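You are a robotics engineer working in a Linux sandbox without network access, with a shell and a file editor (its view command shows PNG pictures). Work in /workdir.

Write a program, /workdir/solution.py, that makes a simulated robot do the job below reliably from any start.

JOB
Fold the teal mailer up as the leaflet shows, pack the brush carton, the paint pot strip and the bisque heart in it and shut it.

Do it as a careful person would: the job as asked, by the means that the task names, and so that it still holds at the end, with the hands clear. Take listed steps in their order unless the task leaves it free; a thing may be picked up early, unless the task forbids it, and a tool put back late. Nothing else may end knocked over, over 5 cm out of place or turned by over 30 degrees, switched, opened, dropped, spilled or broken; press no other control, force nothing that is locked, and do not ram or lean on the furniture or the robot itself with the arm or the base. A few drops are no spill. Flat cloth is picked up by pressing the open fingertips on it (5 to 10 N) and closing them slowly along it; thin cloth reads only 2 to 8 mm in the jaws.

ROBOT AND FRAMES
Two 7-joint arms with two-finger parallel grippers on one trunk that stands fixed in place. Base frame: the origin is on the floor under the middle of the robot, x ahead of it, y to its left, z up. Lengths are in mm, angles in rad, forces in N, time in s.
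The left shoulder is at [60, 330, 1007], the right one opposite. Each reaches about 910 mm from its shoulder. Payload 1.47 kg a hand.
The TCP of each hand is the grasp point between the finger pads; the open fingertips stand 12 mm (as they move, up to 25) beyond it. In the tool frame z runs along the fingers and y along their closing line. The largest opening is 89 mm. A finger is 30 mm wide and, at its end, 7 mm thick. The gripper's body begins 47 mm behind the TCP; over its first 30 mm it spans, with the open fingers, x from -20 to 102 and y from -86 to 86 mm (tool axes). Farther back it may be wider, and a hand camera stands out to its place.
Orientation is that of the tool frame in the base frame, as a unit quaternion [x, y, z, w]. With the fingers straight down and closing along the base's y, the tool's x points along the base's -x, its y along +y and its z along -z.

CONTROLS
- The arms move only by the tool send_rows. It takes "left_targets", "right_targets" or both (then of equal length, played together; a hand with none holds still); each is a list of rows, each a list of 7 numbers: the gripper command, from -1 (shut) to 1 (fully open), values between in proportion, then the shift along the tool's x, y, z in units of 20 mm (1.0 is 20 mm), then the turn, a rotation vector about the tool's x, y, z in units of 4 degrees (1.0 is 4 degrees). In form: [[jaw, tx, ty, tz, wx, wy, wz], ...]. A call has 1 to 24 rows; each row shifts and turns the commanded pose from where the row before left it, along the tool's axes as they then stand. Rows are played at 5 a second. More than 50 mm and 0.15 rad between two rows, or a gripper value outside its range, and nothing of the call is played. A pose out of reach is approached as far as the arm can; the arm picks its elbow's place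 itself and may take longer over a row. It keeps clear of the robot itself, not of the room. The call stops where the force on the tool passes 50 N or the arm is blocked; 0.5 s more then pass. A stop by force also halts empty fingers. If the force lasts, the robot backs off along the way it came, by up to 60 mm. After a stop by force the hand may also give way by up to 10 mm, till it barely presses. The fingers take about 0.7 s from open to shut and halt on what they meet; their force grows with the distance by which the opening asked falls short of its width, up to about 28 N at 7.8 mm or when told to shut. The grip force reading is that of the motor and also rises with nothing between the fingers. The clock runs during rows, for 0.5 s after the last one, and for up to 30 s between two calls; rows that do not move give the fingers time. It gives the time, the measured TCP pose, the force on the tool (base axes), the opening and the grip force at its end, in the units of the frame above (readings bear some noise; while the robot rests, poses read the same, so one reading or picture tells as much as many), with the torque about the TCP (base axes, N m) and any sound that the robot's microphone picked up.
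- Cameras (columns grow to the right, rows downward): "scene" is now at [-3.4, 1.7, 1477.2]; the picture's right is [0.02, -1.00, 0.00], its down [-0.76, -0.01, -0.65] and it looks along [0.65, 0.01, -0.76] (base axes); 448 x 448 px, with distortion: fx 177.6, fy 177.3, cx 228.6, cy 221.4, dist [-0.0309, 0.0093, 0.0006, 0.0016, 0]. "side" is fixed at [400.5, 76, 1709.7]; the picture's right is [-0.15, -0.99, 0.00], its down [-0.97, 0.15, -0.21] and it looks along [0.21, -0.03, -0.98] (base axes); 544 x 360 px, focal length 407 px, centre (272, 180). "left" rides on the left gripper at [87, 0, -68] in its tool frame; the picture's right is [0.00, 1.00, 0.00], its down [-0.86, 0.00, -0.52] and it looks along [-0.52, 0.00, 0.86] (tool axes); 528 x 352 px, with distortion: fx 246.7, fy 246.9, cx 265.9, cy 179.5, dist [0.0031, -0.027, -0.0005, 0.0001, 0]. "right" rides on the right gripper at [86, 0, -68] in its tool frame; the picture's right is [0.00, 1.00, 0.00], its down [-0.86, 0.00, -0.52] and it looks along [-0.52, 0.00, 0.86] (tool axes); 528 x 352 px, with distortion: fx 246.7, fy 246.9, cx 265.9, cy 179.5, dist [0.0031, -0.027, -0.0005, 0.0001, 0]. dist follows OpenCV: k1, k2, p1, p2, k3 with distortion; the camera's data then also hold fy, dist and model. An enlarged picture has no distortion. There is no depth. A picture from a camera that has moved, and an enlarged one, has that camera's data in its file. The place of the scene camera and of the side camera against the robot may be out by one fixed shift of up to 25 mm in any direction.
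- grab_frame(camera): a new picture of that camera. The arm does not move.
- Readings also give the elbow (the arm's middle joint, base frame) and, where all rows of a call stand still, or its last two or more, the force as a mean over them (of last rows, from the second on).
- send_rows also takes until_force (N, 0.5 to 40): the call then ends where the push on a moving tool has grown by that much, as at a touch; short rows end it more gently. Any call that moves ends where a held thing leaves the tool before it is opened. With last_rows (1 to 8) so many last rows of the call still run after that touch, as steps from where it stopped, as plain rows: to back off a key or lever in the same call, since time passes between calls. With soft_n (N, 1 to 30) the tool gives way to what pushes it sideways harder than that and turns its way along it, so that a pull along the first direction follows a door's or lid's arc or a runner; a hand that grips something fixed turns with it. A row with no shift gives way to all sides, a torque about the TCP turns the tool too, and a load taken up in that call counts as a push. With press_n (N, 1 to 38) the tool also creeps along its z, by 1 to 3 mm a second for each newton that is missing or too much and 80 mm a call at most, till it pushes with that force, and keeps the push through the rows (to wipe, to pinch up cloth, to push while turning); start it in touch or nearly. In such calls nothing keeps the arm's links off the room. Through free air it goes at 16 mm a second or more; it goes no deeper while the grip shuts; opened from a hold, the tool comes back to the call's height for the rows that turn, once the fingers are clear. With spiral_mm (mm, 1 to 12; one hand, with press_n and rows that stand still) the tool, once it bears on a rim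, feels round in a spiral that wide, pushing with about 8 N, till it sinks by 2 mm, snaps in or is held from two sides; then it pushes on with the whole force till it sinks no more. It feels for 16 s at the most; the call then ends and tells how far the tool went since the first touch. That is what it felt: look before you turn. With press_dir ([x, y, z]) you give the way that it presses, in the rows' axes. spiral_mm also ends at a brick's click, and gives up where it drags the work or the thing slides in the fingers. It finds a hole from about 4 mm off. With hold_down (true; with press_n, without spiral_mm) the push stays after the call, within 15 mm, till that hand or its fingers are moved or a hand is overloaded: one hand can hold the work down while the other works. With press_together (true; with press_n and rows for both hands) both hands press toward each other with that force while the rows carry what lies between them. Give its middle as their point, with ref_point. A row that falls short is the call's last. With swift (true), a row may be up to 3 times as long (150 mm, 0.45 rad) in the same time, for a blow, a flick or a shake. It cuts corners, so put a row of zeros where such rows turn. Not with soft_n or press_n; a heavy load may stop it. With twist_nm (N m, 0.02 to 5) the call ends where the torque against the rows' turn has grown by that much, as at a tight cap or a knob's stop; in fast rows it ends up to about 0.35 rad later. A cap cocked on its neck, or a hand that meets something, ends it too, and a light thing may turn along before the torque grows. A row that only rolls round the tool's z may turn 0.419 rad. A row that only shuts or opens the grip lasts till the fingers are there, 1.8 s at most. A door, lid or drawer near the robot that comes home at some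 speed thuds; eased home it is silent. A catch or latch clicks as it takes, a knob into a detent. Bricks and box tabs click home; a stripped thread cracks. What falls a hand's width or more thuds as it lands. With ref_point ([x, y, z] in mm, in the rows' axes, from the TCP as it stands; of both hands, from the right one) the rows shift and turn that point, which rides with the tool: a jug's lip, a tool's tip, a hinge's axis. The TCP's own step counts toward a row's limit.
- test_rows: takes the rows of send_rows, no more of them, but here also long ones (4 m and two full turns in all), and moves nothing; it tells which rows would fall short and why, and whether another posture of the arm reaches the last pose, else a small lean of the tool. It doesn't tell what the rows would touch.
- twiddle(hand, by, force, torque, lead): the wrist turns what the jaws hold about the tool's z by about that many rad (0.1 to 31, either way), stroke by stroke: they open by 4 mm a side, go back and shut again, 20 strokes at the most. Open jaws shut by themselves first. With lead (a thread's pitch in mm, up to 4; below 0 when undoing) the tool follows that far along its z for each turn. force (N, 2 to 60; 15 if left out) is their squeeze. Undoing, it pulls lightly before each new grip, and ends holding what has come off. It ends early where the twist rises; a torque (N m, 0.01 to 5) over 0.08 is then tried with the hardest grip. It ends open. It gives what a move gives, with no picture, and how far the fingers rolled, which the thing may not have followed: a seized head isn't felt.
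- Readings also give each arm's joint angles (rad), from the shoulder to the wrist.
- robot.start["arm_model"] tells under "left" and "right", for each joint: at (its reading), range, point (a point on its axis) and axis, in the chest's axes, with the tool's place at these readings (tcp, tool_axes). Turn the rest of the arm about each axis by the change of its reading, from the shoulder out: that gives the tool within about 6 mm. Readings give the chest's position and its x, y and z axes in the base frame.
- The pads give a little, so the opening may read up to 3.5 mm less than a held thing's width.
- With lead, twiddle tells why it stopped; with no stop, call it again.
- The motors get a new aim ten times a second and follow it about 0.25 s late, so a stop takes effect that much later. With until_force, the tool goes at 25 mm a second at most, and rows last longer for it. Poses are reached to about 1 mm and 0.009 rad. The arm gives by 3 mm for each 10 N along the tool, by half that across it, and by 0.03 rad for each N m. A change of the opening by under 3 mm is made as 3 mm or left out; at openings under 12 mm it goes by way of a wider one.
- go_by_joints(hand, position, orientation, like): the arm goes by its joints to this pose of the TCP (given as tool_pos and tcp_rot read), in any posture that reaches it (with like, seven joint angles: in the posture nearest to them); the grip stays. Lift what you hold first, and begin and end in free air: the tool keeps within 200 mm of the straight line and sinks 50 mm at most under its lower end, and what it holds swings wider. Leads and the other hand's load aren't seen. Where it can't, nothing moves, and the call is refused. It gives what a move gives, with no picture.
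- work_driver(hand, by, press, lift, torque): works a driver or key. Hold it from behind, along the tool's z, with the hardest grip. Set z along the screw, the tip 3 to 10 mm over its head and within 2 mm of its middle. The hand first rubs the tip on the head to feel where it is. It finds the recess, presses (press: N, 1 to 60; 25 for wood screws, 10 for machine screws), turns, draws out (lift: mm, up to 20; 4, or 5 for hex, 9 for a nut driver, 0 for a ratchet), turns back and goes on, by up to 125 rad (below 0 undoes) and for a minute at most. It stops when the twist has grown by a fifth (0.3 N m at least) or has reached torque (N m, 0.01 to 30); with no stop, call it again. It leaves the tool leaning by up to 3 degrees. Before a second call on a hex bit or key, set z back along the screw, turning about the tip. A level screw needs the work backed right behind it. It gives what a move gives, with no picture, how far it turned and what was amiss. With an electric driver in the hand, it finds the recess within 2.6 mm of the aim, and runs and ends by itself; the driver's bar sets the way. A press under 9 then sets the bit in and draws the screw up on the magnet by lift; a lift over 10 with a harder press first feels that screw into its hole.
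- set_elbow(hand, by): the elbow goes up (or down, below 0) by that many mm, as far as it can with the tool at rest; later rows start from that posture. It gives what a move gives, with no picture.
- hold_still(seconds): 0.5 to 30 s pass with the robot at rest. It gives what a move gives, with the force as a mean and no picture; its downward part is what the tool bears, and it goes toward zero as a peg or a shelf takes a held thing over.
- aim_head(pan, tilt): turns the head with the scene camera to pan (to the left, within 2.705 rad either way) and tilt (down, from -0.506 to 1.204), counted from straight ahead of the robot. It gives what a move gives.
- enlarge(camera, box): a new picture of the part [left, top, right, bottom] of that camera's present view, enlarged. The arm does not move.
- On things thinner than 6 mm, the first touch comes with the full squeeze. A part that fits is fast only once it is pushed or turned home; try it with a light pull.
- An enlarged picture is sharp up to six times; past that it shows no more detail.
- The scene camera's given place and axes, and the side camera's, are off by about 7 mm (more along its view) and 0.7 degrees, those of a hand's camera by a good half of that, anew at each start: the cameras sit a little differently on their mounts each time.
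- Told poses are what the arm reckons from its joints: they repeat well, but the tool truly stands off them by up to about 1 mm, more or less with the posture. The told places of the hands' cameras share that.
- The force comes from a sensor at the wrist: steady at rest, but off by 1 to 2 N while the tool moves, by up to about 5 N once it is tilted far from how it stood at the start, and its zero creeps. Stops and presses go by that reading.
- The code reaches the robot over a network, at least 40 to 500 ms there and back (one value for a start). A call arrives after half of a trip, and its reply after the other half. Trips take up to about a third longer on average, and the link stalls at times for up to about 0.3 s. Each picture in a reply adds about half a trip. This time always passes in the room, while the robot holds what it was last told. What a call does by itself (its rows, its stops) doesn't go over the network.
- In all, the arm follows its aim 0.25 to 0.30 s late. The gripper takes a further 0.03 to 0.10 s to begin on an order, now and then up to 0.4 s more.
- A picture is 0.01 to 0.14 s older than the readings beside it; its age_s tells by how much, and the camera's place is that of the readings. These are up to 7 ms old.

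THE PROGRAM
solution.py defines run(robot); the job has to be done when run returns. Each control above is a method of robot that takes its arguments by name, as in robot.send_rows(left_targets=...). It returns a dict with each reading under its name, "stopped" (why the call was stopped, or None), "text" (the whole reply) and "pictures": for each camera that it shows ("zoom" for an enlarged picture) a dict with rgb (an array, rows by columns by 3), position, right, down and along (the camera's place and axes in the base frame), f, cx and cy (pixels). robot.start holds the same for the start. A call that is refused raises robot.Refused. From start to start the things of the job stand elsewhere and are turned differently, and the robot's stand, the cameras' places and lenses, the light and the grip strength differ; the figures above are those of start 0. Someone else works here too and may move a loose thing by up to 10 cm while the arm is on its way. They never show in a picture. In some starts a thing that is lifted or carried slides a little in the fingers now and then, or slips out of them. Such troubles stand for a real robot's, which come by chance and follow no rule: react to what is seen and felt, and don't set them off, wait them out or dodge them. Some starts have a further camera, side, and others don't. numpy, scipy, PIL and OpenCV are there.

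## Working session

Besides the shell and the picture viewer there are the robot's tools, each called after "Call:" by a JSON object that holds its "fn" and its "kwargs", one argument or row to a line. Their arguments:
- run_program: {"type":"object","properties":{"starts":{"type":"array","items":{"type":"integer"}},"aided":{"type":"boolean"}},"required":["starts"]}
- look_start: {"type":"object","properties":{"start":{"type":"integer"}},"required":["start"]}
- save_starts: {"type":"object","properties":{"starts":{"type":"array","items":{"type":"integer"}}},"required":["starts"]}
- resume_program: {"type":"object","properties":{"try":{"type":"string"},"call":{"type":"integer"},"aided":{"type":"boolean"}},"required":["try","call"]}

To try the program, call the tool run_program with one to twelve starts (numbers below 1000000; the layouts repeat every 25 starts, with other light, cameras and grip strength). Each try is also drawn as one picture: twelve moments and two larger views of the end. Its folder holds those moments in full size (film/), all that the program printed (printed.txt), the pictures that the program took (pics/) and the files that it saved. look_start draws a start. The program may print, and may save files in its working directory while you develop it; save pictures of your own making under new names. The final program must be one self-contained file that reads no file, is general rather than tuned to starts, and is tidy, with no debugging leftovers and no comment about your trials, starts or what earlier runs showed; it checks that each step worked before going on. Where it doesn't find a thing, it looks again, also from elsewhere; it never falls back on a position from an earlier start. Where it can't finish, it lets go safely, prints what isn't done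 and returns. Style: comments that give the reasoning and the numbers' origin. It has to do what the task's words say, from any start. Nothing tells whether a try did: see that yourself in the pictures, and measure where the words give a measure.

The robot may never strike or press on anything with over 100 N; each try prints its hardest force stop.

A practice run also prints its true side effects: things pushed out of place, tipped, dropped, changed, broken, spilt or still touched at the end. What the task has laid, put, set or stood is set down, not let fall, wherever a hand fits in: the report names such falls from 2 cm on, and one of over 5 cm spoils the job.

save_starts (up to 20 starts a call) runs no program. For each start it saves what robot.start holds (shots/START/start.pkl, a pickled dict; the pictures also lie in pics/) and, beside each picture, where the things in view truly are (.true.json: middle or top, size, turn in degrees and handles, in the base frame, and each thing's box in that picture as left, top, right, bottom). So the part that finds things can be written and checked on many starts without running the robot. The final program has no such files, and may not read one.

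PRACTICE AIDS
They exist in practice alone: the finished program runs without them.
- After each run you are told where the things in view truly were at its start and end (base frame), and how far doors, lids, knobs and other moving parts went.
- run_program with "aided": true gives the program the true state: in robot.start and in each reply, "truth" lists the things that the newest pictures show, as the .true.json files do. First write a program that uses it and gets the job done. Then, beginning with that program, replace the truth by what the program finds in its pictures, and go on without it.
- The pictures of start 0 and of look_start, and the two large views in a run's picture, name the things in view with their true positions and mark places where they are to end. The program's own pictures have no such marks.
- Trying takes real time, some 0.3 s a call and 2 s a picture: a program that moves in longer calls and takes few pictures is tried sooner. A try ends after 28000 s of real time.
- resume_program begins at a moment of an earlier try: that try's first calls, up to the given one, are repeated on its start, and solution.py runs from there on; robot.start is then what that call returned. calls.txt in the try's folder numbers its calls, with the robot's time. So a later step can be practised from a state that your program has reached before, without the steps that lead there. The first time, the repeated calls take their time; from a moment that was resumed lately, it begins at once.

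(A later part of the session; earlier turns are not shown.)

```bash
cd /workdir; cat src/p1.py
```

```text
"""Fold the teal mailer, pack the three things in it and shut it.

The order is the leaflet's: back and front wall up, ears in, side walls up and
rolled over till their tabs latch, (pack,) wings and tuck flap in, lid shut.
Every step is followed by a look: a jointed model of the mailer is fitted to the
pictures, which gives its place for the next step and the angle of each crease.

Lengths are in mm, angles in degrees, forces in N. The box frame has its origin
on the table under the middle of the mailer's floor, X towards the lid, Y to the
left. Each hand takes its poses in its own version of that frame, which is
mirrored in Y for the right hand, so one routine serves both sides.
"""
import itertools
import re
from collections import namedtuple
from contextlib import suppress
from functools import partial

import cv2
import numpy as np
from scipy import ndimage
from scipy.spatial import cKDTree
from scipy.spatial.transform import Rotation


class Failed(Exception):
    """A step did not work."""


# ------------------------------------------------------------------- geometry

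X, Y, Z = np.eye(3)

# A hand's pose. x, y, z: the middle between the fingertips. spin: the bearing of
# the camera's side, not wrapped, since the wrist only turns from about 165 to 500.
# lx, ly: the lean of the gripper's body from upright towards +X and +Y.
# w: the opening. None keeps a value as it is.
Pose = namedtuple("Pose", "x y z spin lx ly w", defaults=[None] * 7)

OPEN = 88.8  # the jaws' widest opening


def unit(vector):
    return np.asarray(vector, float) / np.linalg.norm(vector)


def rotation(axis, degrees=1.0):
    """Matrix of the turn by degrees * |axis| about the axis."""
    return cv2.Rodrigues(np.radians(degrees) * np.asarray(axis, float))[0]


def cos_sin(degrees):
    return np.cos(np.radians(degrees)), np.sin(np.radians(degrees))


def wrap(degrees, period=360):
    return (degrees + period / 2) % period - period / 2


def tool_axes(spin, lx, ly):
    camera_side = np.array([*cos_sin(spin), 0])
    return rotation([-ly, lx, 0]) @ np.column_stack([camera_side, np.cross(-Z, camera_side), -Z])


def attitude(axes, near):
    """The inverse of tool_axes, with the spin that lies nearest to `near`."""
    up = -axes[:, 2]
    lx, ly = up[:2] / max(np.hypot(*up[:2]), 1e-9) * np.degrees(np.arccos(min(up[2], 1)))
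    camera_side = rotation([ly, -lx, 0]) @ axes[:, 0]
    return near + wrap(np.degrees(np.arctan2(camera_side[1], camera_side[0])) - near), lx, ly


def tip_length(w):
    """From the TCP to the fingertips. The fingers swing on 55 mm links, which
    makes this 12 mm when they are open and 25 mm when they are shut."""
    return np.sqrt(55 ** 2 - (w / 2 - 8.9) ** 2) - 29.8


def tool_place(pose):
    """TCP and tool axes of a pose."""
    axes = tool_axes(*pose[3:6])
    return np.array(pose[:3]) - axes[:, 2] * tip_length(pose[6]), axes


def swung(pose, point, axis, degrees):
    """The pose, carried round a hinge."""
    turn = rotation(axis, degrees)
    tip = point + turn @ (np.array(pose[:3]) - point)
    return Pose(*tip, *attitude(turn @ tool_axes(*pose[3:6]), pose[3]), pose[6])


def opened(pose, w):
    """The pose with another opening, and the TCP left where it is."""
    tcp, axes = tool_place(pose)
    return Pose(*(tcp + axes[:, 2] * tip_length(w)), *pose[3:6], w)


def backed(pose, mm):
    """The pose, drawn back along the fingers."""
    return Pose(*(pose[:3] - mm * tool_axes(*pose[3:6])[:, 2]), *pose[3:])


def mirrored(pose, side):
    x, y, z, spin, lx, ly, w = pose
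    return Pose(x, y, z, spin, lx, ly, w) if side > 0 else Pose(x, -y, z, 360 - spin, lx, -ly, w)


class Frame(namedtuple("Frame", "x y z yaw")):
    """A level frame, given by its origin and heading in the base frame."""

    def to_base(self, points):
        return np.asarray(points, float) @ rotation(Z, self.yaw).T + self[:3]

    def to_local(self, points):
        return (np.asarray(points, float) - self[:3]) @ rotation(Z, self.yaw)

    def pose_to_base(self, pose):
        lean = rotation(Z, self.yaw)[:2, :2] @ pose[4:6]
        return Pose(*self.to_base(pose[:3]), pose[3] + self.yaw, *lean, pose[6])

    def pose_to_local(self, pose):
        lean = rotation(Z, -self.yaw)[:2, :2] @ pose[4:6]
        return Pose(*self.to_local(pose[:3]), pose[3] - self.yaw, *lean, pose[6])


# --------------------------------------------------------------- arms and hands

EASY_SWIVEL = 35  # the elbow's swivel that leaves the most room to the joints' limits


class Arm:
    """One arm's kinematics in the base frame, from the robot's own arm model."""

    SHOULDER, ELBOW, WRIST = 0, 3, 5  # the joints whose points are these places

    def __init__(self, start, name):
        model, chest = start["arm_model"][name], np.array(start["chest axes"])
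        self.at = np.array(model["at"])
        self.low, self.high = np.array(model["range"]).T
        self.points = model["point"] @ chest + start["chest position"]
        self.axes = model["axis"] @ chest
        self.tcp = model["tcp"] @ chest + start["chest position"]
        self.tool = (model["tool_axes"] @ chest).T
        self.shoulder = self.points[self.SHOULDER]

    def forward(self, joints):
        """TCP, tool axes, and a point and the direction of each joint's axis."""
        turn, shift, points, axes = np.eye(3), np.zeros(3), [], []
        for point, axis, angle in zip(self.points, self.axes, np.degrees(joints - self.at)):
            points.append(turn @ point + shift)
            axes.append(turn @ axis)
            turn = turn @ rotation(axis, angle)
            shift = points[-1] - turn @ point
        return turn @ self.tcp + shift, turn @ self.tool, np.array(points), np.array(axes)

    def swivel(self, points):
        """How far the elbow is swung outwards about the line from shoulder to wrist
        (0 is straight up), and that angle's gradient by the elbow's place, in rad/mm."""
        line = unit(points[self.WRIST] - self.shoulder)
        across = unit(np.cross(Z, line))
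        up, out = np.cross(line, across), across * np.sign(self.shoulder[1])
        a, b = (points[self.ELBOW] - self.shoulder) @ np.array([out, up]).T
        return np.degrees(np.arctan2(a, b)), (b * out - a * up) / (a * a + b * b)

    def solve(self, joints, pose, swivel):
        """Joint angles in small steps from `joints` to a base-frame pose with the given
        swivel (Newton's method), or None where the pose is out of reach."""
        goal, goal_axes = tool_place(pose)
        way = [np.array(joints, float)]
        for _ in range(40):
            tcp, tool, points, axes = self.forward(way[-1])
            angle, gradient = self.swivel(points)
            error = np.r_[(goal - tcp) / 300, Rotation.from_matrix(goal_axes @ tool.T).as_rotvec(),
                          np.radians(swivel - angle)]
            if np.abs(error).max() < 2e-3:
                return way
            elbow = np.cross(axes[:3], points[self.ELBOW] - points[:3]) @ gradient
            slope = np.vstack([np.cross(axes, tcp - points).T / 300, axes.T, np.r_[elbow, 0, 0, 0, 0]])
            step = np.linalg.solve(slope.T @ slope + 1e-4 * np.eye(7), slope.T @ error)
            way.append(way[-1] + step * min(1, 0.2 / np.abs(step).max()))
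        return None

    def posture(self, pose, swivel):
        """The everyday posture for a nearly upright tool: upper arm forwards and outwards,
        neither shoulder nor wrist flipped. None if out of reach or within 0.15 rad of a limit."""
        side = np.sign(self.shoulder[1])
        roll = np.radians(mirrored(pose, side).spin - 330)  # the last joint's middle is at spin 330
        way = self.solve([-0.8, 0.7, 1.1, 1.7, -0.4, 1.2, roll], pose, swivel)
        if way and way[-1][1] > 0 and np.minimum(way[-1] - self.low, self.high - way[-1]).min() > 0.15:
            return way[-1]
        return None


class Hand:
    """One gripper. It takes and tells poses in its own version of bot.frame."""

    def __init__(self, bot, name):
        self.bot, self.name = bot, name
        self.side = 1 if name == "left" else -1
        self.arm = Arm(bot.reply, name)
        self.holds = False  # whether it is meant to have something in its jaws
        self.presses = False  # whether it holds the mailer down
        self.aim = Pose(spin=180, w=OPEN)  # the commanded pose, in the base frame
        self.sync()

    def read(self, what):
        return np.array(self.bot.reply[f"{self.name}_{what}"])

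    @property
    def width(self):
        return float(self.read("grip_width"))

    @property
    def other(self):
        return self.bot.right if self.side > 0 else self.bot.left

    def to_own(self, pose):
        return mirrored(self.bot.frame.pose_to_local(pose), self.side)

    def to_base(self, pose, after=None):
        """An own pose in the base frame; its gaps are filled from `after`, or the present aim."""
        kept = self.to_own(after or self.aim)
        pose = [old if new is None else new for new, old in zip(pose, kept)]
        return self.bot.frame.pose_to_base(mirrored(pose, self.side))

    def measured(self, w):
        """The measured pose in the base frame, for an opening w."""
        axes = Rotation.from_quat(self.read("tcp_rot")).as_matrix()
        return Pose(*(self.read("tool_pos") + axes[:, 2] * tip_length(w)), *attitude(axes, self.aim.spin), w)

    @property
    def pose(self):
        return self.to_own(self.aim)

    @property
    def true_pose(self):
        return self.to_own(self.measured(self.width))

    def sync(self):
        self.aim = self.measured(self.aim.w)

    def go(self, *way, **options):
        return self.bot.move({self: way}, **options)

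    def jump(self, joints, aim):
        """Go by joints to a base-frame pose."""
        tcp, axes = tool_place(aim)
        self.bot.call("go_by_joints", hand=self.name, position=tcp.tolist(),
                      orientation=Rotation.from_matrix(axes).as_quat().tolist(), like=joints.tolist())
        self.aim = aim

    def fly(self, pose, swivel=EASY_SWIVEL):
        """Go by joints, in the everyday posture, to a high pose, or as near to it as is in easy reach."""
        aim = self.to_base(pose)
        for _ in range(30):
            joints = self.arm.posture(aim, swivel)
            if joints is not None and joints[Arm.ELBOW] > 0.95:  # the elbow stays well bent
                return self.jump(joints, aim)
            x, y = aim[:2] + 15 * unit(self.arm.shoulder[:2] - aim[:2])
            aim = aim._replace(x=x, y=y)
        raise Failed(f"the {self.name} hand cannot get over its work")

    def set_swivel(self, swivel):
        """Swing the elbow with the tool at rest. Rows let the elbow drift, and some strokes
        need it well out to keep off the joints' limits. Moves by joints don't keep the tool
        in place, so this goes in steps of about 0.6 rad."""
        joints = self.read("joint angles")
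        if abs(self.arm.swivel(self.arm.forward(joints)[2])[0] - swivel) < 8:
            return
        way = self.arm.solve(joints, self.aim, swivel) or [joints]
        for stop in way[1:]:
            if np.abs(stop - joints).max() > (0.05 if stop is way[-1] else 0.55):
                self.jump(stop, self.aim)
                joints = stop

    def press_on(self, pose, force=28):
        """Come down on the pose from above and keep pressing there while the other hand works."""
        self.go(pose._replace(z=pose.z + 12))
        self.go(Pose(z=pose.z - 12), step=3, until_force=15)
        down = tool_axes(*self.aim[3:6]).T @ -Z
        self.bot.call("send_rows", **{self.name + "_targets": [row(self.aim, self.aim)] * 5},
                      press_n=force, press_dir=down.tolist(), hold_down=True)
        self.sync()
        self.presses = True

    def lift_off(self):
        """End a press. The arm's aim lies some 20 mm below the tool then, so it must rise by more."""
        self.presses = False
        self.go(Pose(z=self.pose.z + 34), step=12)
        self.sync()

    def balls(self):
        """Balls (x, y, z, radius) that cover the arm and the gripper as they stand."""
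        tcp, axes = tool_place(self.measured(self.width))
        points = self.arm.forward(self.read("joint angles"))[2]
        chain = [points[Arm.SHOULDER], points[Arm.ELBOW], points[Arm.WRIST], tcp - 250 * axes[:, 2]]
        links = np.vstack([np.linspace(a, b, 7) for a, b in zip(chain, chain[1:])])
        gripper = gripper_balls(self.width)
        return np.vstack([np.c_[links, np.full(len(links), 85)],
                          np.c_[gripper[:, :3] @ axes.T + tcp, gripper[:, 3]]])


def gripper_balls(w):
    """Balls that cover the gripper, in the tool frame. Its sizes are those of the robot's
    description: fingers 30 wide, knuckles out to 86, the body from 47 behind the TCP."""
    tip, knuckle = tip_length(w), 45 + 27 * np.sin(np.pi / 2 * w / OPEN)
    balls = [(0, y, z, 44) for y in (-18, 18) for z in range(-95, -160, -25)]  # body
    balls += [(0, 0, z, 54) for z in range(-175, -260, -25)]  # wrist
    balls += [(88, 0, -68, 28), (108, 0, -100, 36), (68, 0, -135, 28)]  # camera and its bracket
    for s in (1, -1):
        base = (0, s * (w / 2 + 8), tip - 52, 22)
        balls += [(x, s * (w / 2 + 6), z, 15) for x in (-7, 7) for z in np.linspace(tip - 5, tip - 45, 5)]
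        balls += list(np.linspace(base, (0, s * knuckle, -58, 22), 3)) + [(0, s * 35, -65, 32)]
    return np.array(balls, float)


def row(start, end):
    """The row of send_rows that leads from one base-frame pose to the next."""
    (p0, axes0), (p1, axes1) = tool_place(start), tool_place(end)
    turn = np.degrees(Rotation.from_matrix(axes0.T @ axes1).as_rotvec())
    return np.r_[np.clip(2 * end[6] / OPEN - 1, -1, 1), axes0.T @ (p1 - p0) / 20, turn / 4].tolist()


class Bot:
    """The robot: its latest readings, its two hands and the frame that they work in."""

    def __init__(self, robot):
        self.robot, self.reply = robot, robot.start
        self.frame = Frame(0, 0, 0, 0)
        self.left, self.right = Hand(self, "left"), Hand(self, "right")
        self.hands = (self.left, self.right)
        self.clicks = 0

    def call(self, control, **arguments):
        try:
            reply = getattr(self.robot, control)(**arguments)
        except self.robot.Refused as refusal:
            raise Failed(f"the robot refused {control}: {refusal}") from refusal
        self.reply = {**self.reply, **reply}  # pictures come without readings
        self.clicks += bool(re.search("heard.*click", reply["text"]))
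        return reply

    def wait(self, seconds):
        self.call("hold_still", seconds=seconds)

    def both(self, *way, **options):
        """Both hands go the same way, as mirror images."""
        return self.move({hand: way for hand in self.hands}, **options)

    def move(self, ways, step=35, turn=8, **options):
        """Take hands through their lists of poses, side by side, by at most `step` mm and `turn`
        degrees a row. Tells whether a touch that was asked for (until_force) ended the move."""
        goals = {hand: [hand.aim] for hand in ways}
        for poses in itertools.zip_longest(*ways.values(), fillvalue=Pose()):
            for hand, pose in zip(ways, poses):
                goals[hand].append(hand.to_base(pose, after=goals[hand][-1]))
        legs = np.array(list(goals.values()), float).swapaxes(0, 1)[1:]  # leg, hand, pose
        for _ in range(6):
            stop, legs = self.play(list(ways), legs, step, turn, options)
            if not stop:
                return False
            if "as was asked" in stop:
                return True
            # Card that slides through the open jaws is reported like a lost grip; that is no fault.
            if "left the tool" not in stop or any(hand.holds for hand in ways):
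                break
        raise Failed(stop)

    def sweep(self, frame, hands, **options):
        """Move the frame to a new place, with hands riding on it."""
        count = int(abs(frame.yaw - self.frame.yaw) / 5) + 1  # arcs, not chords, or two hands would squeeze
        frames = [Frame(*between) for between in np.linspace(self.frame, frame, count + 1)[1:]]
        self.move({hand: [hand.to_own(between.pose_to_base(mirrored(hand.pose, hand.side))) for between in frames]
                   for hand in hands}, **options)
        self.frame = frame

    def play(self, hands, legs, step, turn, options):
        """Send the rows for the legs. Gives the reason of a stop, if any, and the legs left."""
        track, leg_of_row = [np.array([hand.aim for hand in hands])], []
        for number, leg in enumerate(legs):
            need = max(max(np.linalg.norm(d[:3]) / step, abs(d[6]) / max(step, 3),
                           (abs(d[3]) + np.hypot(*d[4:6])) / turn) for d in leg - track[-1])
            count = max(1, int(np.ceil(need - 1e-6)))
            track += list(np.linspace(track[-1], leg, count + 1)[1:])
            leg_of_row += [number] * count
        for first in range(0, len(leg_of_row), 24):  # a call takes 24 rows at most
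            part = np.array(track[first:first + 25]).swapaxes(0, 1)
            rows = {hand.name + "_targets": list(map(row, poses, poses[1:])) for hand, poses in zip(hands, part)}
            stop = self.call("send_rows", **rows, **options)["stopped"]
            if stop:
                found = re.search(r"row (\d+)", stop)
                done = min(int(found[1]) if found else 1, part.shape[1] - 1)
                for hand, poses in zip(hands, part):
                    hand.aim = Pose(*poses[done])
                    hand.sync()  # a stop makes the measured pose the commanded one
                return stop, legs[leg_of_row[first + done - 1]:]
            for hand, poses in zip(hands, part):
                hand.aim = Pose(*poses[-1])
        for hand in hands:
            miss = np.linalg.norm(tool_place(hand.aim)[0] - hand.read("tool_pos"))
            if miss > 1.5 and np.linalg.norm(hand.read("force")) < 2 and "press_n" not in options:
                hand.sync()  # nothing pushes it aside, so this is where the arm's own aim lies
                if miss > 30:
                    raise Failed(f"the {hand.name} hand fell {miss:.0f} mm short")
        return None, legs[:0]
```

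```bash
cd /workdir; cat src/p2.py src/p3.py
```

```text
# ------------------------------------------------------------ the mailer's model

# The blank as it lies flat, in the box frame; sizes measured on close-up pictures of it.
# A crease's angle is 0 when flat and 90 when folded as the leaflet shows.
CARD = 3.0  # thickness; the creases lie half way through it
WALL_X, EAR_Y, SIDE_Y, WING_Y = 45.5, 80.0, 83.2, 72.0  # creases of front/back wall, ears, side walls, wings
LID_X, FLAP_X = 102.9, 190.3  # creases of the lid and its tuck flap

Panel = namedtuple("Panel", "parent hinge axis outline")


def blank_panels():
    def whole(half):
        return np.array(half + [(x, -y) for x, y in half[::-1]])

    ear = np.array([(48.5, EAR_Y), (48.5, 116), (50, 119), (53, 120), (83.5, 120), (98.4, 95), (99, EAR_Y)])
    wing = np.array([(104.8, WING_Y), (105.5, 77.5), (108, 85), (113, 94), (121.5, 103.5), (131, 112),
                     (141.8, 119), (165.5, 119), (182, WING_Y)])
    panels = {
        "floor": Panel(None, 0 * X, Z, whole([(-WALL_X, SIDE_Y), (WALL_X, SIDE_Y)])),
        "front": Panel("floor", -WALL_X * X, Y,
                       whole([(-90.7, 0.1), (-94, 7.8), (-101.7, 11), (-101.7, EAR_Y), (-WALL_X, EAR_Y)])),
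        "back": Panel("floor", WALL_X * X, -Y, whole([(WALL_X, EAR_Y), (LID_X, EAR_Y)])),
        "lid": Panel("back", LID_X * X, -Y, whole([(LID_X, WING_Y), (FLAP_X, WING_Y)])),
        "flap": Panel("lid", FLAP_X * X, -Y, whole([(FLAP_X, 66.5), (220, 66.5), (229, 64), (236, 57.5), (239, 48)])),
    }
    for side, s in (("left", 1), ("right", -1)):
        for name, parent, y, outline in (
                ("front ear", "front", EAR_Y, ear * (-1, 1)),
                ("back ear", "back", EAR_Y, ear),
                ("wall", "floor", SIDE_Y, [(-46.5, SIDE_Y), (46.5, SIDE_Y), (46.5, 140.3), (-46.5, 140.3)]),
                ("top", f"{side} wall", 140.3, [(-42.3, 140.3), (42.3, 140.3), (42, 147.1), (-42, 147.1)]),
                ("inner", f"{side} top", 147.1, [(-42, 147.1), (42, 147.1), (39.2, 200.7), (-39.2, 200.7)]),
                ("wing", "lid", WING_Y, wing)):
            panels[f"{side} {name}"] = Panel(parent, s * y * Y, s * X, np.array(outline) * (1, s))
    return panels


PANELS = blank_panels()


def flat_blank(frame):
    """A mailer's state: its frame's four numbers and the angle of each panel's crease."""
    return {**frame._asdict(), **dict.fromkeys(PANELS, 0.0)}


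def frame_of(box):
    return Frame(*(box[key] for key in Frame._fields))


def at_height(points, z):
    points = np.asarray(points, float)
    return np.concatenate([points, np.full(points.shape[:-1] + (1,), z)], -1)


def panel_places(box):
    """For each panel, the turn and shift that take it from the flat blank to the base frame."""
    places = {None: (rotation(Z, box["yaw"]), np.array(frame_of(box)[:3]))}
    for name, panel in PANELS.items():
        turn, shift = places[panel.parent]
        fold, hinge = rotation(panel.axis, box[name]), panel.hinge + CARD / 2 * Z
        places[name] = turn @ fold, turn @ (hinge - fold @ hinge) + shift
    return [np.array(part) for part in zip(*list(places.values())[1:])]


class Card:
    """The mailer's surfaces: teal faces and brown cut edges."""

    def __init__(self):
        self.corners = [at_height(panel.outline, z) for panel in PANELS.values() for z in (0, CARD)]
        self.labels = np.full((512, 512), -1, np.int32)  # which panel lies at (X + 256, Y + 256)
        for number, panel in enumerate(PANELS.values()):
            cv2.fillPoly(self.labels, [np.int32(panel.outline[:, ::-1].round() + 256)], number)
        cuts = [(number, *cut) for number, name in enumerate(PANELS) for cut in self.cuts_of(name)]
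        self.cut_panel, self.cut_quad, self.cut_normal = map(np.array, zip(*cuts))

    def label_at(self, points):
        cells = np.clip(np.nan_to_num(points[..., :2]).round() + 256, 0, 511).astype(int)
        return self.labels[cells[..., 0], cells[..., 1]]

    def cuts_of(self, name):
        """Short pieces of a panel's outline that aren't creases, with their outward normals."""
        outline, names = PANELS[name].outline, list(PANELS)
        joined = [i for i, other in enumerate(names) if other == PANELS[name].parent or PANELS[other].parent == name]
        sense = np.sign(cv2.contourArea(np.float32(outline), oriented=True))
        for a, b in zip(outline, np.roll(outline, -1, 0)):
            normal = np.cross(unit([*(b - a), 0]), Z) * sense
            ends = np.linspace(a, b, int(np.linalg.norm(b - a) / 10) + 2)
            for p, q in zip(ends, ends[1:]):
                if self.label_at((p + q) / 2 + 2 * normal[:2]) not in joined:
                    yield [(*p, 0), (*q, 0), (*q, CARD), (*p, CARD)], normal

    def surfaces(self, box):
        """The faces and the cut edges as polygons in the base frame."""
        turns, shifts = panel_places(box)
        faces = [corners @ turns[i // 2].T + shifts[i // 2] for i, corners in enumerate(self.corners)]
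        return faces, self.cut_quad @ turns[self.cut_panel].swapaxes(1, 2) + shifts[self.cut_panel, None]

    def cuts_seen(self, box, eye):
        """Which cut edges face the eye and aren't behind a panel."""
        turns, shifts = panel_places(box)
        normals = (turns[self.cut_panel] @ self.cut_normal[..., None])[..., 0]
        middles = self.surfaces(box)[1].mean(1) + normals
        seen = ((eye - middles) * normals).sum(1) > 0
        for number, (turn, shift) in enumerate(zip(turns, shifts)):
            start, end = (middles - shift) @ turn - CARD / 2 * Z, (eye - shift) @ turn - CARD / 2 * Z
            share = start[:, 2] / (start[:, 2] - end[2] + 1e-9)  # where the ray meets the panel's plane
            hit = self.label_at(start + share[:, None] * (end - start)) == number
            seen &= ~(hit & (share > 0) & (share < 1) & (self.cut_panel != number))
        return seen


MAILER = Card()


# --------------------------------------------------------------------- pictures

def balanced(rgb):
    """Colours as shares of the picture's white, which is taken from its bright, dull parts."""
    rgb = rgb.astype(np.float32)
    sample = rgb[::4, ::4].reshape(-1, 3)
    dull = sample[np.ptp(sample, axis=1) <= 0.3 * sample.max(1)]
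    if len(dull) < 50:
        return rgb / 200
    return rgb / np.maximum(np.median(dull[dull.sum(1) >= np.percentile(dull.sum(1), 70)], axis=0), 1)


def teal_share(rgb):
    """How much of each pixel is teal. The excess of green over red mixes linearly across an
    outline, so it is set against its peak nearby; teal in deep shade is told by its ratio."""
    red, green, blue = cv2.split(cv2.GaussianBlur(rgb, (0, 0), 0.6))
    excess = green - red - np.abs(blue - green)
    ratio = excess / (green + 0.04)
    near = np.ones((7, 7), np.uint8)
    share = excess / np.maximum(cv2.dilate(excess, near), 0.02) * (cv2.dilate(ratio, near) > 0.3)
    return np.clip(np.maximum(2 * share - 0.5, 5 * ratio - 1.75), 0, 1)


class View:
    """One picture, freed of distortion and colour cast, with the robot's own arms masked.
    `mount` is its camera's error: a shift and a turn in the camera's axes."""

    def __init__(self, picture, mount, balls):
        self.mount = mount
        self.given = np.array(picture["position"]), np.column_stack([picture[k] for k in ("right", "down", "along")])
        self.focal = np.array([picture["f"], picture.get("fy", picture["f"])])
        self.centre = np.array([picture["cx"], picture["cy"]]) - 0.5  # OpenCV counts from the first pixel's middle
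        rgb = np.asarray(picture["rgb"])
        self.size = np.array(rgb.shape[1::-1])
        inside = np.ones(rgb.shape[:2], np.float32)
        if picture.get("dist") is not None:
            lens = np.array([[self.focal[0], 0, self.centre[0]], [0, self.focal[1], self.centre[1]], [0, 0, 1]])
            rgb, inside = (cv2.undistort(image, lens, np.array(picture["dist"], float)) for image in (rgb, inside))
        self.rgb = balanced(rgb)
        self.teal = teal_share(self.rgb)
        self.clear = np.float32(inside > 0.99)
        offsets = balls[:, :3] - self.eye
        tangents = (offsets ** 2).sum(1) - balls[:, 3] ** 2
        outside = tangents > 0  # a hand's camera sits inside its own ball
        self.hide((self.rays() @ offsets[outside].T > np.sqrt(tangents[outside])).any(-1))

    @property
    def eye(self):
        return self.given[0] + self.given[1] @ self.mount[:3]

    @property
    def axes(self):
        return self.given[1] @ rotation(self.mount[3:])

    def rays(self):
        """The directions of every fourth pixel."""
        columns, rows = np.meshgrid(*(np.arange(1.5, n, 4) for n in self.size))
        rays = at_height((np.stack([columns, rows], -1) - self.centre) / self.focal, 1) @ self.axes.T
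        return rays / np.linalg.norm(rays, axis=-1, keepdims=True)

    def hide(self, rays):
        self.clear *= cv2.resize(np.float32(rays), tuple(self.size)) < 0.2

    def project(self, points):
        local = (points - self.eye) @ self.axes
        return self.centre + self.focal * local[..., :2] / np.maximum(local[..., 2:], 5)

    def sample(self, image, points):
        """The image's values at base-frame points (rows, columns, 3), and where they are seen."""
        pixels = np.float32(np.clip(self.project(points), -10, 1e4))
        values, seen = (cv2.remap(source, pixels, None, cv2.INTER_LINEAR) for source in (image, self.clear))
        return values, (seen > 0.99) & ((points - self.eye) @ self.axes[:, 2] > 5)


class Sheet:
    """A view at a chosen grain (mm a pixel), against which the model is drawn and compared."""

    def __init__(self, view, box, grain):
        self.view = view
        self.distance = np.linalg.norm(view.eye - frame_of(box)[:3])
        self.size = tuple(np.int32(view.size * min(1, self.distance / view.focal[0] / grain)))
        self.teal, clear = (cv2.resize(image, self.size, interpolation=cv2.INTER_AREA)
                            for image in (view.teal, view.clear))
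        self.clear = np.float32(clear > 0.99)
        self.cuts = MAILER.cuts_seen(box, view.eye)

    def draw(self, box):
        """The teal that the model would show; drawn three times as fine for smooth outlines."""
        faces, quads = MAILER.surfaces(box)
        scale = 3 * np.array(self.size) / self.view.size
        pixels = self.view.project(np.vstack(faces + [quads[self.cuts].reshape(-1, 3)]))
        pixels = np.int32(np.clip((pixels + 0.5) * scale - 0.5, -1e4, 1e4) * 16)
        *faces, quads = np.split(pixels, np.cumsum([len(face) for face in faces]))
        canvas = np.zeros((3 * self.size[1], 3 * self.size[0]), np.uint8)
        for face in faces:
            cv2.fillPoly(canvas, [face], 255, shift=4)
        cv2.fillPoly(canvas, list(quads.reshape(-1, 4, 2)), 0, shift=4)
        return np.float32(cv2.resize(canvas, self.size, interpolation=cv2.INTER_AREA)) / 255

    def error(self, box):
        # The factor makes a whole outline count as a measurement good to about 0.2 pixels.
        return 0.3 * cv2.GaussianBlur((self.draw(box) - self.teal) * self.clear, (0, 0), 1.0).ravel()


def fit(box, views, spreads, mounts=(), grains=(8, 3, 1.2)):
    """Adjust the box's numbers named in `spreads`, and the camera mounts, till the model looks
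    like the views (Gauss-Newton, coarse to fine). Each number is drawn towards its first value
    according to its spread, so that one which no view shows stays as it is.
    Gives the standard error of each of the box's numbers."""
    # (owner, key, spread, change that moves the picture by about a millimetre)
    unknowns = [(box, key, spread, 0.4 if key == "yaw" else 1.0) for key, spread in spreads.items()]
    for mount, shift, turn in mounts:
        unknowns += [(mount, i, shift, 1.0) if i < 3 else (mount, i, turn, 0.12) for i in range(6)]
    first = np.array([owner[key] for owner, key, _, _ in unknowns])
    stiffness = np.array([spread ** -2.0 for _, _, spread, _ in unknowns])
    for grain in grains:
        for _ in range(15 if grain > 2 else 6):
            normal = np.diag(stiffness)
            pull = stiffness * (first - [owner[key] for owner, key, _, _ in unknowns])
            for sheet in (Sheet(view, box, grain) for view in views):
                slopes = {}
                for i, (owner, key, _, size) in enumerate(unknowns):
                    if owner is box or owner is sheet.view.mount:
                        value, change = owner[key], 0.6 * grain * size
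                        owner[key] = value + change
                        ahead = sheet.error(box)
                        owner[key] = value - change
                        slopes[i] = (ahead - sheet.error(box)) / (2 * change)
                        owner[key] = value
                used, slope = list(slopes), np.array(list(slopes.values()))
                normal[np.ix_(used, used)] += slope @ slope.T
                pull[used] -= slope @ sheet.error(box)
            step = np.linalg.solve(normal, pull)
            for (owner, key, _, _), change in zip(unknowns, step):
                owner[key] += change
            if all(abs(change) < 0.12 * grain * size for (*_, size), change in zip(unknowns, step)):
                break
    return dict(zip(spreads, np.sqrt(np.diag(np.linalg.inv(normal)))))


def scan(box, views, choices, grain):
    """Give the box the best of some sets of values; of equally good ones the first."""
    sheets = [Sheet(view, box, grain) for view in views]

    def cost(choice):
        trial = {**box, **choice}
        for sheet in sheets:
            sheet.cuts = MAILER.cuts_seen(trial, sheet.view.eye) & (grain < 5)
        return sum((sheet.error(trial) ** 2).sum() for sheet in sheets)

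    box.update(min(choices, key=cost))


def track(box, views, folded):
    """Follow the box in new views. The creases named in `folded` may stand at any angle,
    since a step may have failed; the others change little."""
    place = dict(x=15, y=15, yaw=8)
    fit(box, views, {**place, **dict.fromkeys(folded, 20)}, grains=(8, 3))
    for name in folded:
        scan(box, views, [{name: angle} for angle in (box[name], *np.arange(0.0, 130, 6))], 2)
    creases = {name: 15 if name in folded else 5 for name in PANELS if name != "floor"}
    fit(box, views, {**place, **creases}, grains=(3, 1.2))


def misfit(box, views):
    """The mean gap between the model's outline and the teal near it in the views, in mm."""
    wrong = length = 0
    for sheet in (Sheet(view, box, 2) for view in views):
        drawn = sheet.draw(box)
        outline = cv2.morphologyEx(np.uint8(drawn > 0.5), cv2.MORPH_GRADIENT, np.ones((3, 3), np.uint8))
        near = cv2.dilate(outline, np.ones((13, 13), np.uint8)) * sheet.clear
        wrong += ((np.abs(drawn - sheet.teal) > 0.6) * near).sum()
        length += (outline * sheet.clear).sum() / 2
    return 2 * wrong / length if length > 50 else np.inf


def grid(frame, x_range, y_range, cell):
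    """Base-frame points on a grid in the frame's plane; rows run along its X, columns along its Y."""
    xs, ys = (np.arange(low, high + cell / 2, cell) for low, high in (x_range, y_range))
    return frame.to_base(at_height(np.stack(np.meshgrid(xs, ys, indexing="ij"), -1), 0))


def outline_of(box, frame, x_range, y_range, cell):
    """The box as seen from straight above, as a mask on grid(frame, ...)."""
    mask = np.zeros(grid(frame, x_range, y_range, cell).shape[:2], np.uint8)
    for face in MAILER.surfaces(box)[0]:
        cells = (frame.to_local(face)[:, :2] - (x_range[0], y_range[0])) / cell
        cv2.fillPoly(mask, [np.int32(cells[:, ::-1].round())], 1)
    return mask


def search_blank(views, z):
    """The flat blank's rough frame: its outline is slid and turned over a plan view of all that is teal."""
    points = grid(Frame(0, 0, z, 0), (250, 1000), (-600, 600), 6)
    votes = [(2 * teal - 1) * seen for teal, seen in (view.sample(view.teal, points) for view in views)]
    plan = np.float32(np.sum(votes, 0) / np.maximum(np.count_nonzero(votes, axis=0), 1))
    best = (-np.inf,)
    for yaw in range(-180, 180, 10):
        inside = outline_of(flat_blank(Frame(0, 0, 0, yaw)), Frame(0, 0, 0, 0), (-282, 282), (-282, 282), 6)
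        pattern = np.float32(2.0 * inside - cv2.dilate(inside, np.ones((9, 9), np.uint8)))  # with a rim that isn't teal
        score = cv2.filter2D(plan, -1, pattern / np.abs(pattern).sum(), borderType=cv2.BORDER_CONSTANT)
        best = max(best, (score.max(), *points.reshape(-1, 3)[score.argmax()], yaw))
    return Frame(*best[1:]) if best[0] > 0.45 else None


# ------------------------------------------------------------------- the survey

USUAL_TABLE = 750  # only a first guess at the table's height; it is measured by touch
LOOK_HEIGHT = 275  # fingertips above the table; a hand camera then sees the whole blank
# Spreads of the camera mounts (mm, degrees), from the robot's description.
HAND_MOUNT, HEAD_MOUNT = (4, 0.4), (15, 0.7)


def locate_blank(bot, eyes, views):
    """The blank to within a centimetre: from the given views, else with the hands drawn aside."""
    for y in (0, 300, -300, None):
        frame = views and search_blank(views, USUAL_TABLE)
        if frame:
            box = flat_blank(frame)
            fit(box, views, dict(x=50, y=50, z=30, yaw=15), grains=(8, 3))
            return box
        if y is None:
            raise Failed("the mailer is nowhere to be seen")
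        bot.frame = Frame(0, 0, USUAL_TABLE, 0)
        for hand in bot.hands:
            hand.fly(Pose(450, 330, LOOK_HEIGHT + 50, 200, 0, 0, OPEN))
        eyes.aim_head(np.array([600, y, USUAL_TABLE]))
        views = [eyes.overview, eyes.grab("left"), eyes.grab("right")]


def calibrate(bot, eyes, box):
    """Learn each camera's mount from the blank, which is a flat target of known size. The wrists
    roll between pictures, so a mount's error shows as a shift that turns with the hand.
    Height can't be told from the mounts' errors that way, so it is felt.
    Gives the wide views, or None if the views don't agree because the blank was moved."""
    middle = frame_of(box).to_base([60, 0, 0])
    bot.frame = Frame(*middle, 0)
    eyes.aim_head(middle)
    wide = []
    for spin in (190, 270, 450):
        for hand in sorted(bot.hands, key=lambda hand: hand.pose.y):  # the one in the other's way first
            hand.fly(Pose(-60, 190, LOOK_HEIGHT, spin, 0, 0, OPEN))
        wide += [eyes.grab("left"), eyes.grab("right")]
    wide.append(eyes.zoom(middle, 430))
    close = [eyes.zoom(middle, 250)]

    bot.frame = frame_of(box)._replace(yaw=0)
    hand = bot.left if box["y"] > 0 else bot.right
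    hand.go(Pose(0, 30, 90, w=0), Pose(z=25))
    if not hand.go(Pose(z=-15), step=3, until_force=2):
        raise Failed("the table is not at the height at which it was seen")
    box["z"] += hand.true_pose.z - CARD
    hand.go(Pose(z=110))
    close.append(eyes.grab(hand.name))
    hand.go(Pose(-60, 190, LOOK_HEIGHT))
    mounts = [(mount, *(HEAD_MOUNT if camera == "scene" else HAND_MOUNT)) for camera, mount in eyes.mounts.items()]
    fit(box, wide[:-1] + close, dict(x=50, y=50, yaw=15), mounts)
    return wide if max(misfit(box, views) for views in (wide[:2], wide[2:], close[1:])) < 1.2 else None
```

```bash
cd /workdir; cat src/p4.py
```

```text
class Table:
    """The table's front and left edge, and the tall things on it (socket post, leaflet).
    The robot stands square to it. Its top is brighter than they are, and than the floor."""

    X_RANGE, Y_RANGE, CELL = (340, 1000), (-600, 600), 4
    TALL = 200  # the height up to which the hands keep off what stands on it

    def __init__(self, views, box, places):
        self.z = box["z"]
        self.frame = Frame(0, 0, self.z, 0)
        self.points = grid(self.frame, self.X_RANGE, self.Y_RANGE, self.CELL)
        xs, ys = self.points[:, 0, 0], self.points[0, :, 1]
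        known = self.grown(self.cover(box), 8)
        rim = self.grown(known, 40) & ~known
        for thing, place in places.items():
            known |= self.grown(self.hull([footprint(thing, place)]), 20)
        layers = []
        for rgb, seen in (view.sample(view.rgb, self.points) for view in views):
            if (seen & rim).sum() > 300:
                light = rgb.mean(-1)
                layers.append(np.ma.array(light / np.percentile(light[seen & rim], 70), mask=~seen | known))
        light = np.ma.median(np.ma.array(layers), axis=0)  # what only one view hides drops out
        self.front = self.rise(xs, np.ma.median(light[:, abs(ys - box["y"]) < 330], axis=1), xs < box["x"])
        near = (xs > self.front + 20) & (xs < self.front + 300)
        self.left = self.rise(ys[::-1], np.ma.median(light[near], axis=0)[::-1], ys[::-1] > box["y"] + 150)
        top = (xs[:, None] > self.front + 4) & (ys < self.left - 4)
        # A tall thing is a wide patch, shadow and all; its foot is the darker part of that.
        shade = top & (light.filled(1) < 0.9)
        patches, count = ndimage.label(self.grown(~self.grown(~shade, 16), 16))
        feet = [self.points[(patches == number + 1) & (light.filled(1) < 0.72)] for number in range(count)]
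        self.taken = self.hull([foot for foot in feet if len(foot) > 100])
        self.free = top & ~self.taken & (known | ~light.mask)
        beside = self.points[self.taken & (xs[:, None] < self.front + 200) & (ys < box["y"])]
        self.right = beside[:, 1].max(initial=ys[0])  # where the free room at the front edge ends
        outline = self.points[self.taken & self.grown(~self.taken, 4)]
        self.obstacles = np.vstack([outline + z * Z for z in range(0, self.TALL + 1, 20)])

    @staticmethod
    def rise(places, light, allowed):
        """Where the light rises most, over a stretch of three cells."""
        gain = ((light[3:] - light[:-3]) * allowed[3:]).filled(0)
        slope, first = np.diff(light.filled(0)).clip(1e-6), gain.argmax()
        return np.average((places[1:] + places[:-1])[first:first + 3] / 2, weights=slope[first:first + 3])

    def cover(self, box):
        return outline_of(box, self.frame, self.X_RANGE, self.Y_RANGE, self.CELL) > 0

    def hull(self, clouds):
        """The cells within the convex hull of any of these sets of points."""
        mask = np.zeros(self.points.shape[:2], np.uint8)
        for cloud in clouds:
            cells = (cloud[:, :2] - self.points[0, 0, :2]) / self.CELL
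            cv2.fillConvexPoly(mask, cv2.convexHull(np.int32(cells[:, ::-1].round())), 1)
        return mask > 0

    def grown(self, mask, mm):
        return ndimage.distance_transform_edt(~mask) * self.CELL <= mm

    def at(self, mask, points):
        """The mask's values under base-frame points."""
        cells = np.clip((points[..., :2] - self.points[0, 0, :2]) / self.CELL, 0, np.array(mask.shape) - 1)
        return mask[tuple(np.moveaxis(np.int32(cells.round()), -1, 0))]

    def blot(self, view):
        """Mask the tall things in a view, for the leaflet's drawings are as teal as the mailer."""
        rays = view.rays()
        hits = view.eye + rays * (view.eye[2] - self.z) / np.maximum(-rays[..., 2:], 0.01)
        view.hide(self.at(self.taken, hits) | (hits[..., 0] > self.X_RANGE[1]))


# ----------------------------------------------------------- the things to pack

# loops: the outlines of the top, X along the thing's length. spots: (x, y, warmth) of places on
# the top; warmth is (red - blue) / (red + blue). All measured on close-up pictures.
# least: the score that a match needs; the plainer the thing, the better clutter can mimic it.
Thing = namedtuple("Thing", "name length width loops spots least")
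THING_HEIGHT = 16

CARTON = Thing("brush carton", 85, 28, (((-42.5, -14), (42.5, -14), (42.5, 14), (-42.5, 14)),),
               ((-35, 0, 0.11), (0, 0, 0.1), (35, 0, 0.11)), 0.38)
STRIP = Thing("paint pot strip", 76, 24,
              tuple(tuple((x + 12 * c, 12 * s) for c, s in map(cos_sin, range(0, 360, 20))) for x in (-26, 0, 26)),
              ((-26, 0, 0.4), (0, 0, 0.4), (26, 0, -0.32)), 0.25)  # a red, a yellow and a blue lid
HEART_HALF = ((2.5, -20.5), (6, -14.5), (13, -8), (20, -1), (23.5, 4.5), (24.5, 10), (23, 15.5), (18, 20.5),
              (12, 22.5), (5, 21.5))
HEART = Thing("bisque heart", 49, 45, (((0, -22.5), *HEART_HALF, (0, 18), *((-x, y) for x, y in HEART_HALF[::-1])),),
              ((-12, 9, 0.03), (12, 9, 0.03), (0, -5, 0.03)), 0.47)
THINGS = (CARTON, STRIP, HEART)


def rim_of(thing):
    """Points all round a thing's top, 4 mm apart, and the outline's bearing at each."""
    points, bearings = [], []
    for loop in thing.loops:
        corners = np.array([*loop, loop[0]]) @ (1, 1j)
        along = np.r_[0, np.cumsum(abs(np.diff(corners)))]
        behind, here, ahead = (np.interp(np.arange(2, along[-1], 4) + d, along, corners) for d in (-1, 0, 1))
        points += zip(here.real, here.imag)
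        bearings += list(np.angle(ahead - behind, deg=True))
    return np.array(points), np.array(bearings)


def footprint(thing, place):
    return place.to_base(at_height(rim_of(thing)[0], 0))


def match_thing(thing, views, middle, radius, cell, yaws):
    """The best place for a thing within a radius of a point, as (score, frame). The views are
    laid into the plane of its top, where only its top's outline is the same in all of them.
    The heart has the table's colour, so it is edges that are scored, less any wrong colour."""
    pad, count = int(46 / cell), int(radius / cell)  # no thing reaches 46 mm from its middle
    span = (-(pad + count) * cell, (pad + count) * cell)
    points = grid(Frame(*middle[:2], middle[2] + THING_HEIGHT, 0), span, span, cell)
    edges, warmth, weight = (np.zeros(points.shape[:2], kind) for kind in (np.complex64, np.float32, np.float32))
    for view in views:
        pixel = np.linalg.norm(view.eye - middle) / view.focal[0]
        rgb, seen = view.sample(cv2.GaussianBlur(view.rgb, (0, 0), 0.4 * cell / pixel), points)
        seen = ndimage.binary_erosion(seen, iterations=2)
        blur = max(0.6, 0.6 / cell)
        logs = np.log(cv2.GaussianBlur(rgb, (0, 0), blur) + 0.05)
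        slopes = (cv2.Sobel(logs, -1, 0, 1) + 1j * cv2.Sobel(logs, -1, 1, 0)) * blur / 8
        strength = np.linalg.norm(slopes, axis=-1)
        crest = strength / (cv2.dilate(strength, np.ones((3, 3))) + 1e-6)
        # Squaring doubles an edge's angle: dark-to-light equals light-to-dark, and clutter cancels.
        # Beyond a step of a few per cent its strength hardly counts.
        edges -= seen * crest * (slopes ** 2).sum(-1) / (strength ** 2 + 0.02 ** 2)
        red, _, blue = cv2.split(cv2.blur(rgb, (int(10 / cell),) * 2))
        warmth += seen * (red - blue) / (red + blue + 0.01)
        weight += seen
    edges, warmth = edges / (weight + 0.1), warmth / (weight + 0.1)
    rim, bearings = rim_of(thing)
    sides = [np.flatnonzero(np.round(bearings / 90) % 4 == side) for side in range(4)]

    def moved(image, point):
        i, j = np.int32(np.round(point / cell)) + pad
        return image[i:i + 2 * count + 1, j:j + 2 * count + 1]

    best = (-np.inf,)
    for yaw in yaws:
        turn = rotation(Z, yaw)[:2, :2]
        backwards = np.complex64(np.exp(-2j * np.radians(bearings + yaw)))
        shares = [sum(moved(edges, turn @ rim[i]) * backwards[i] for i in side).real / len(side) for side in sides]
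        score = np.prod(np.maximum(shares, 0), axis=0) ** 0.25  # asks for all four sides; a long edge gives two
        score -= sum(abs(moved(warmth, turn @ spot[:2]) - spot[2]) for spot in thing.spots) / 2
        i, j = np.unravel_index(score.argmax(), score.shape)
        best = max(best, (score[i, j], Frame(*points[i + pad, j + pad, :2], middle[2], yaw)))
    return best


def find_thing(thing, views, middle, radius):
    """Where a thing lies within a radius of a point, on something as high as that point; or None."""
    _, place = match_thing(thing, views, middle, radius, 2, range(-180, 180, 6))
    score, place = match_thing(thing, views, place[:3], 6, 0.5, place.yaw + np.arange(-7, 8))
    return place if score > thing.least else None
```

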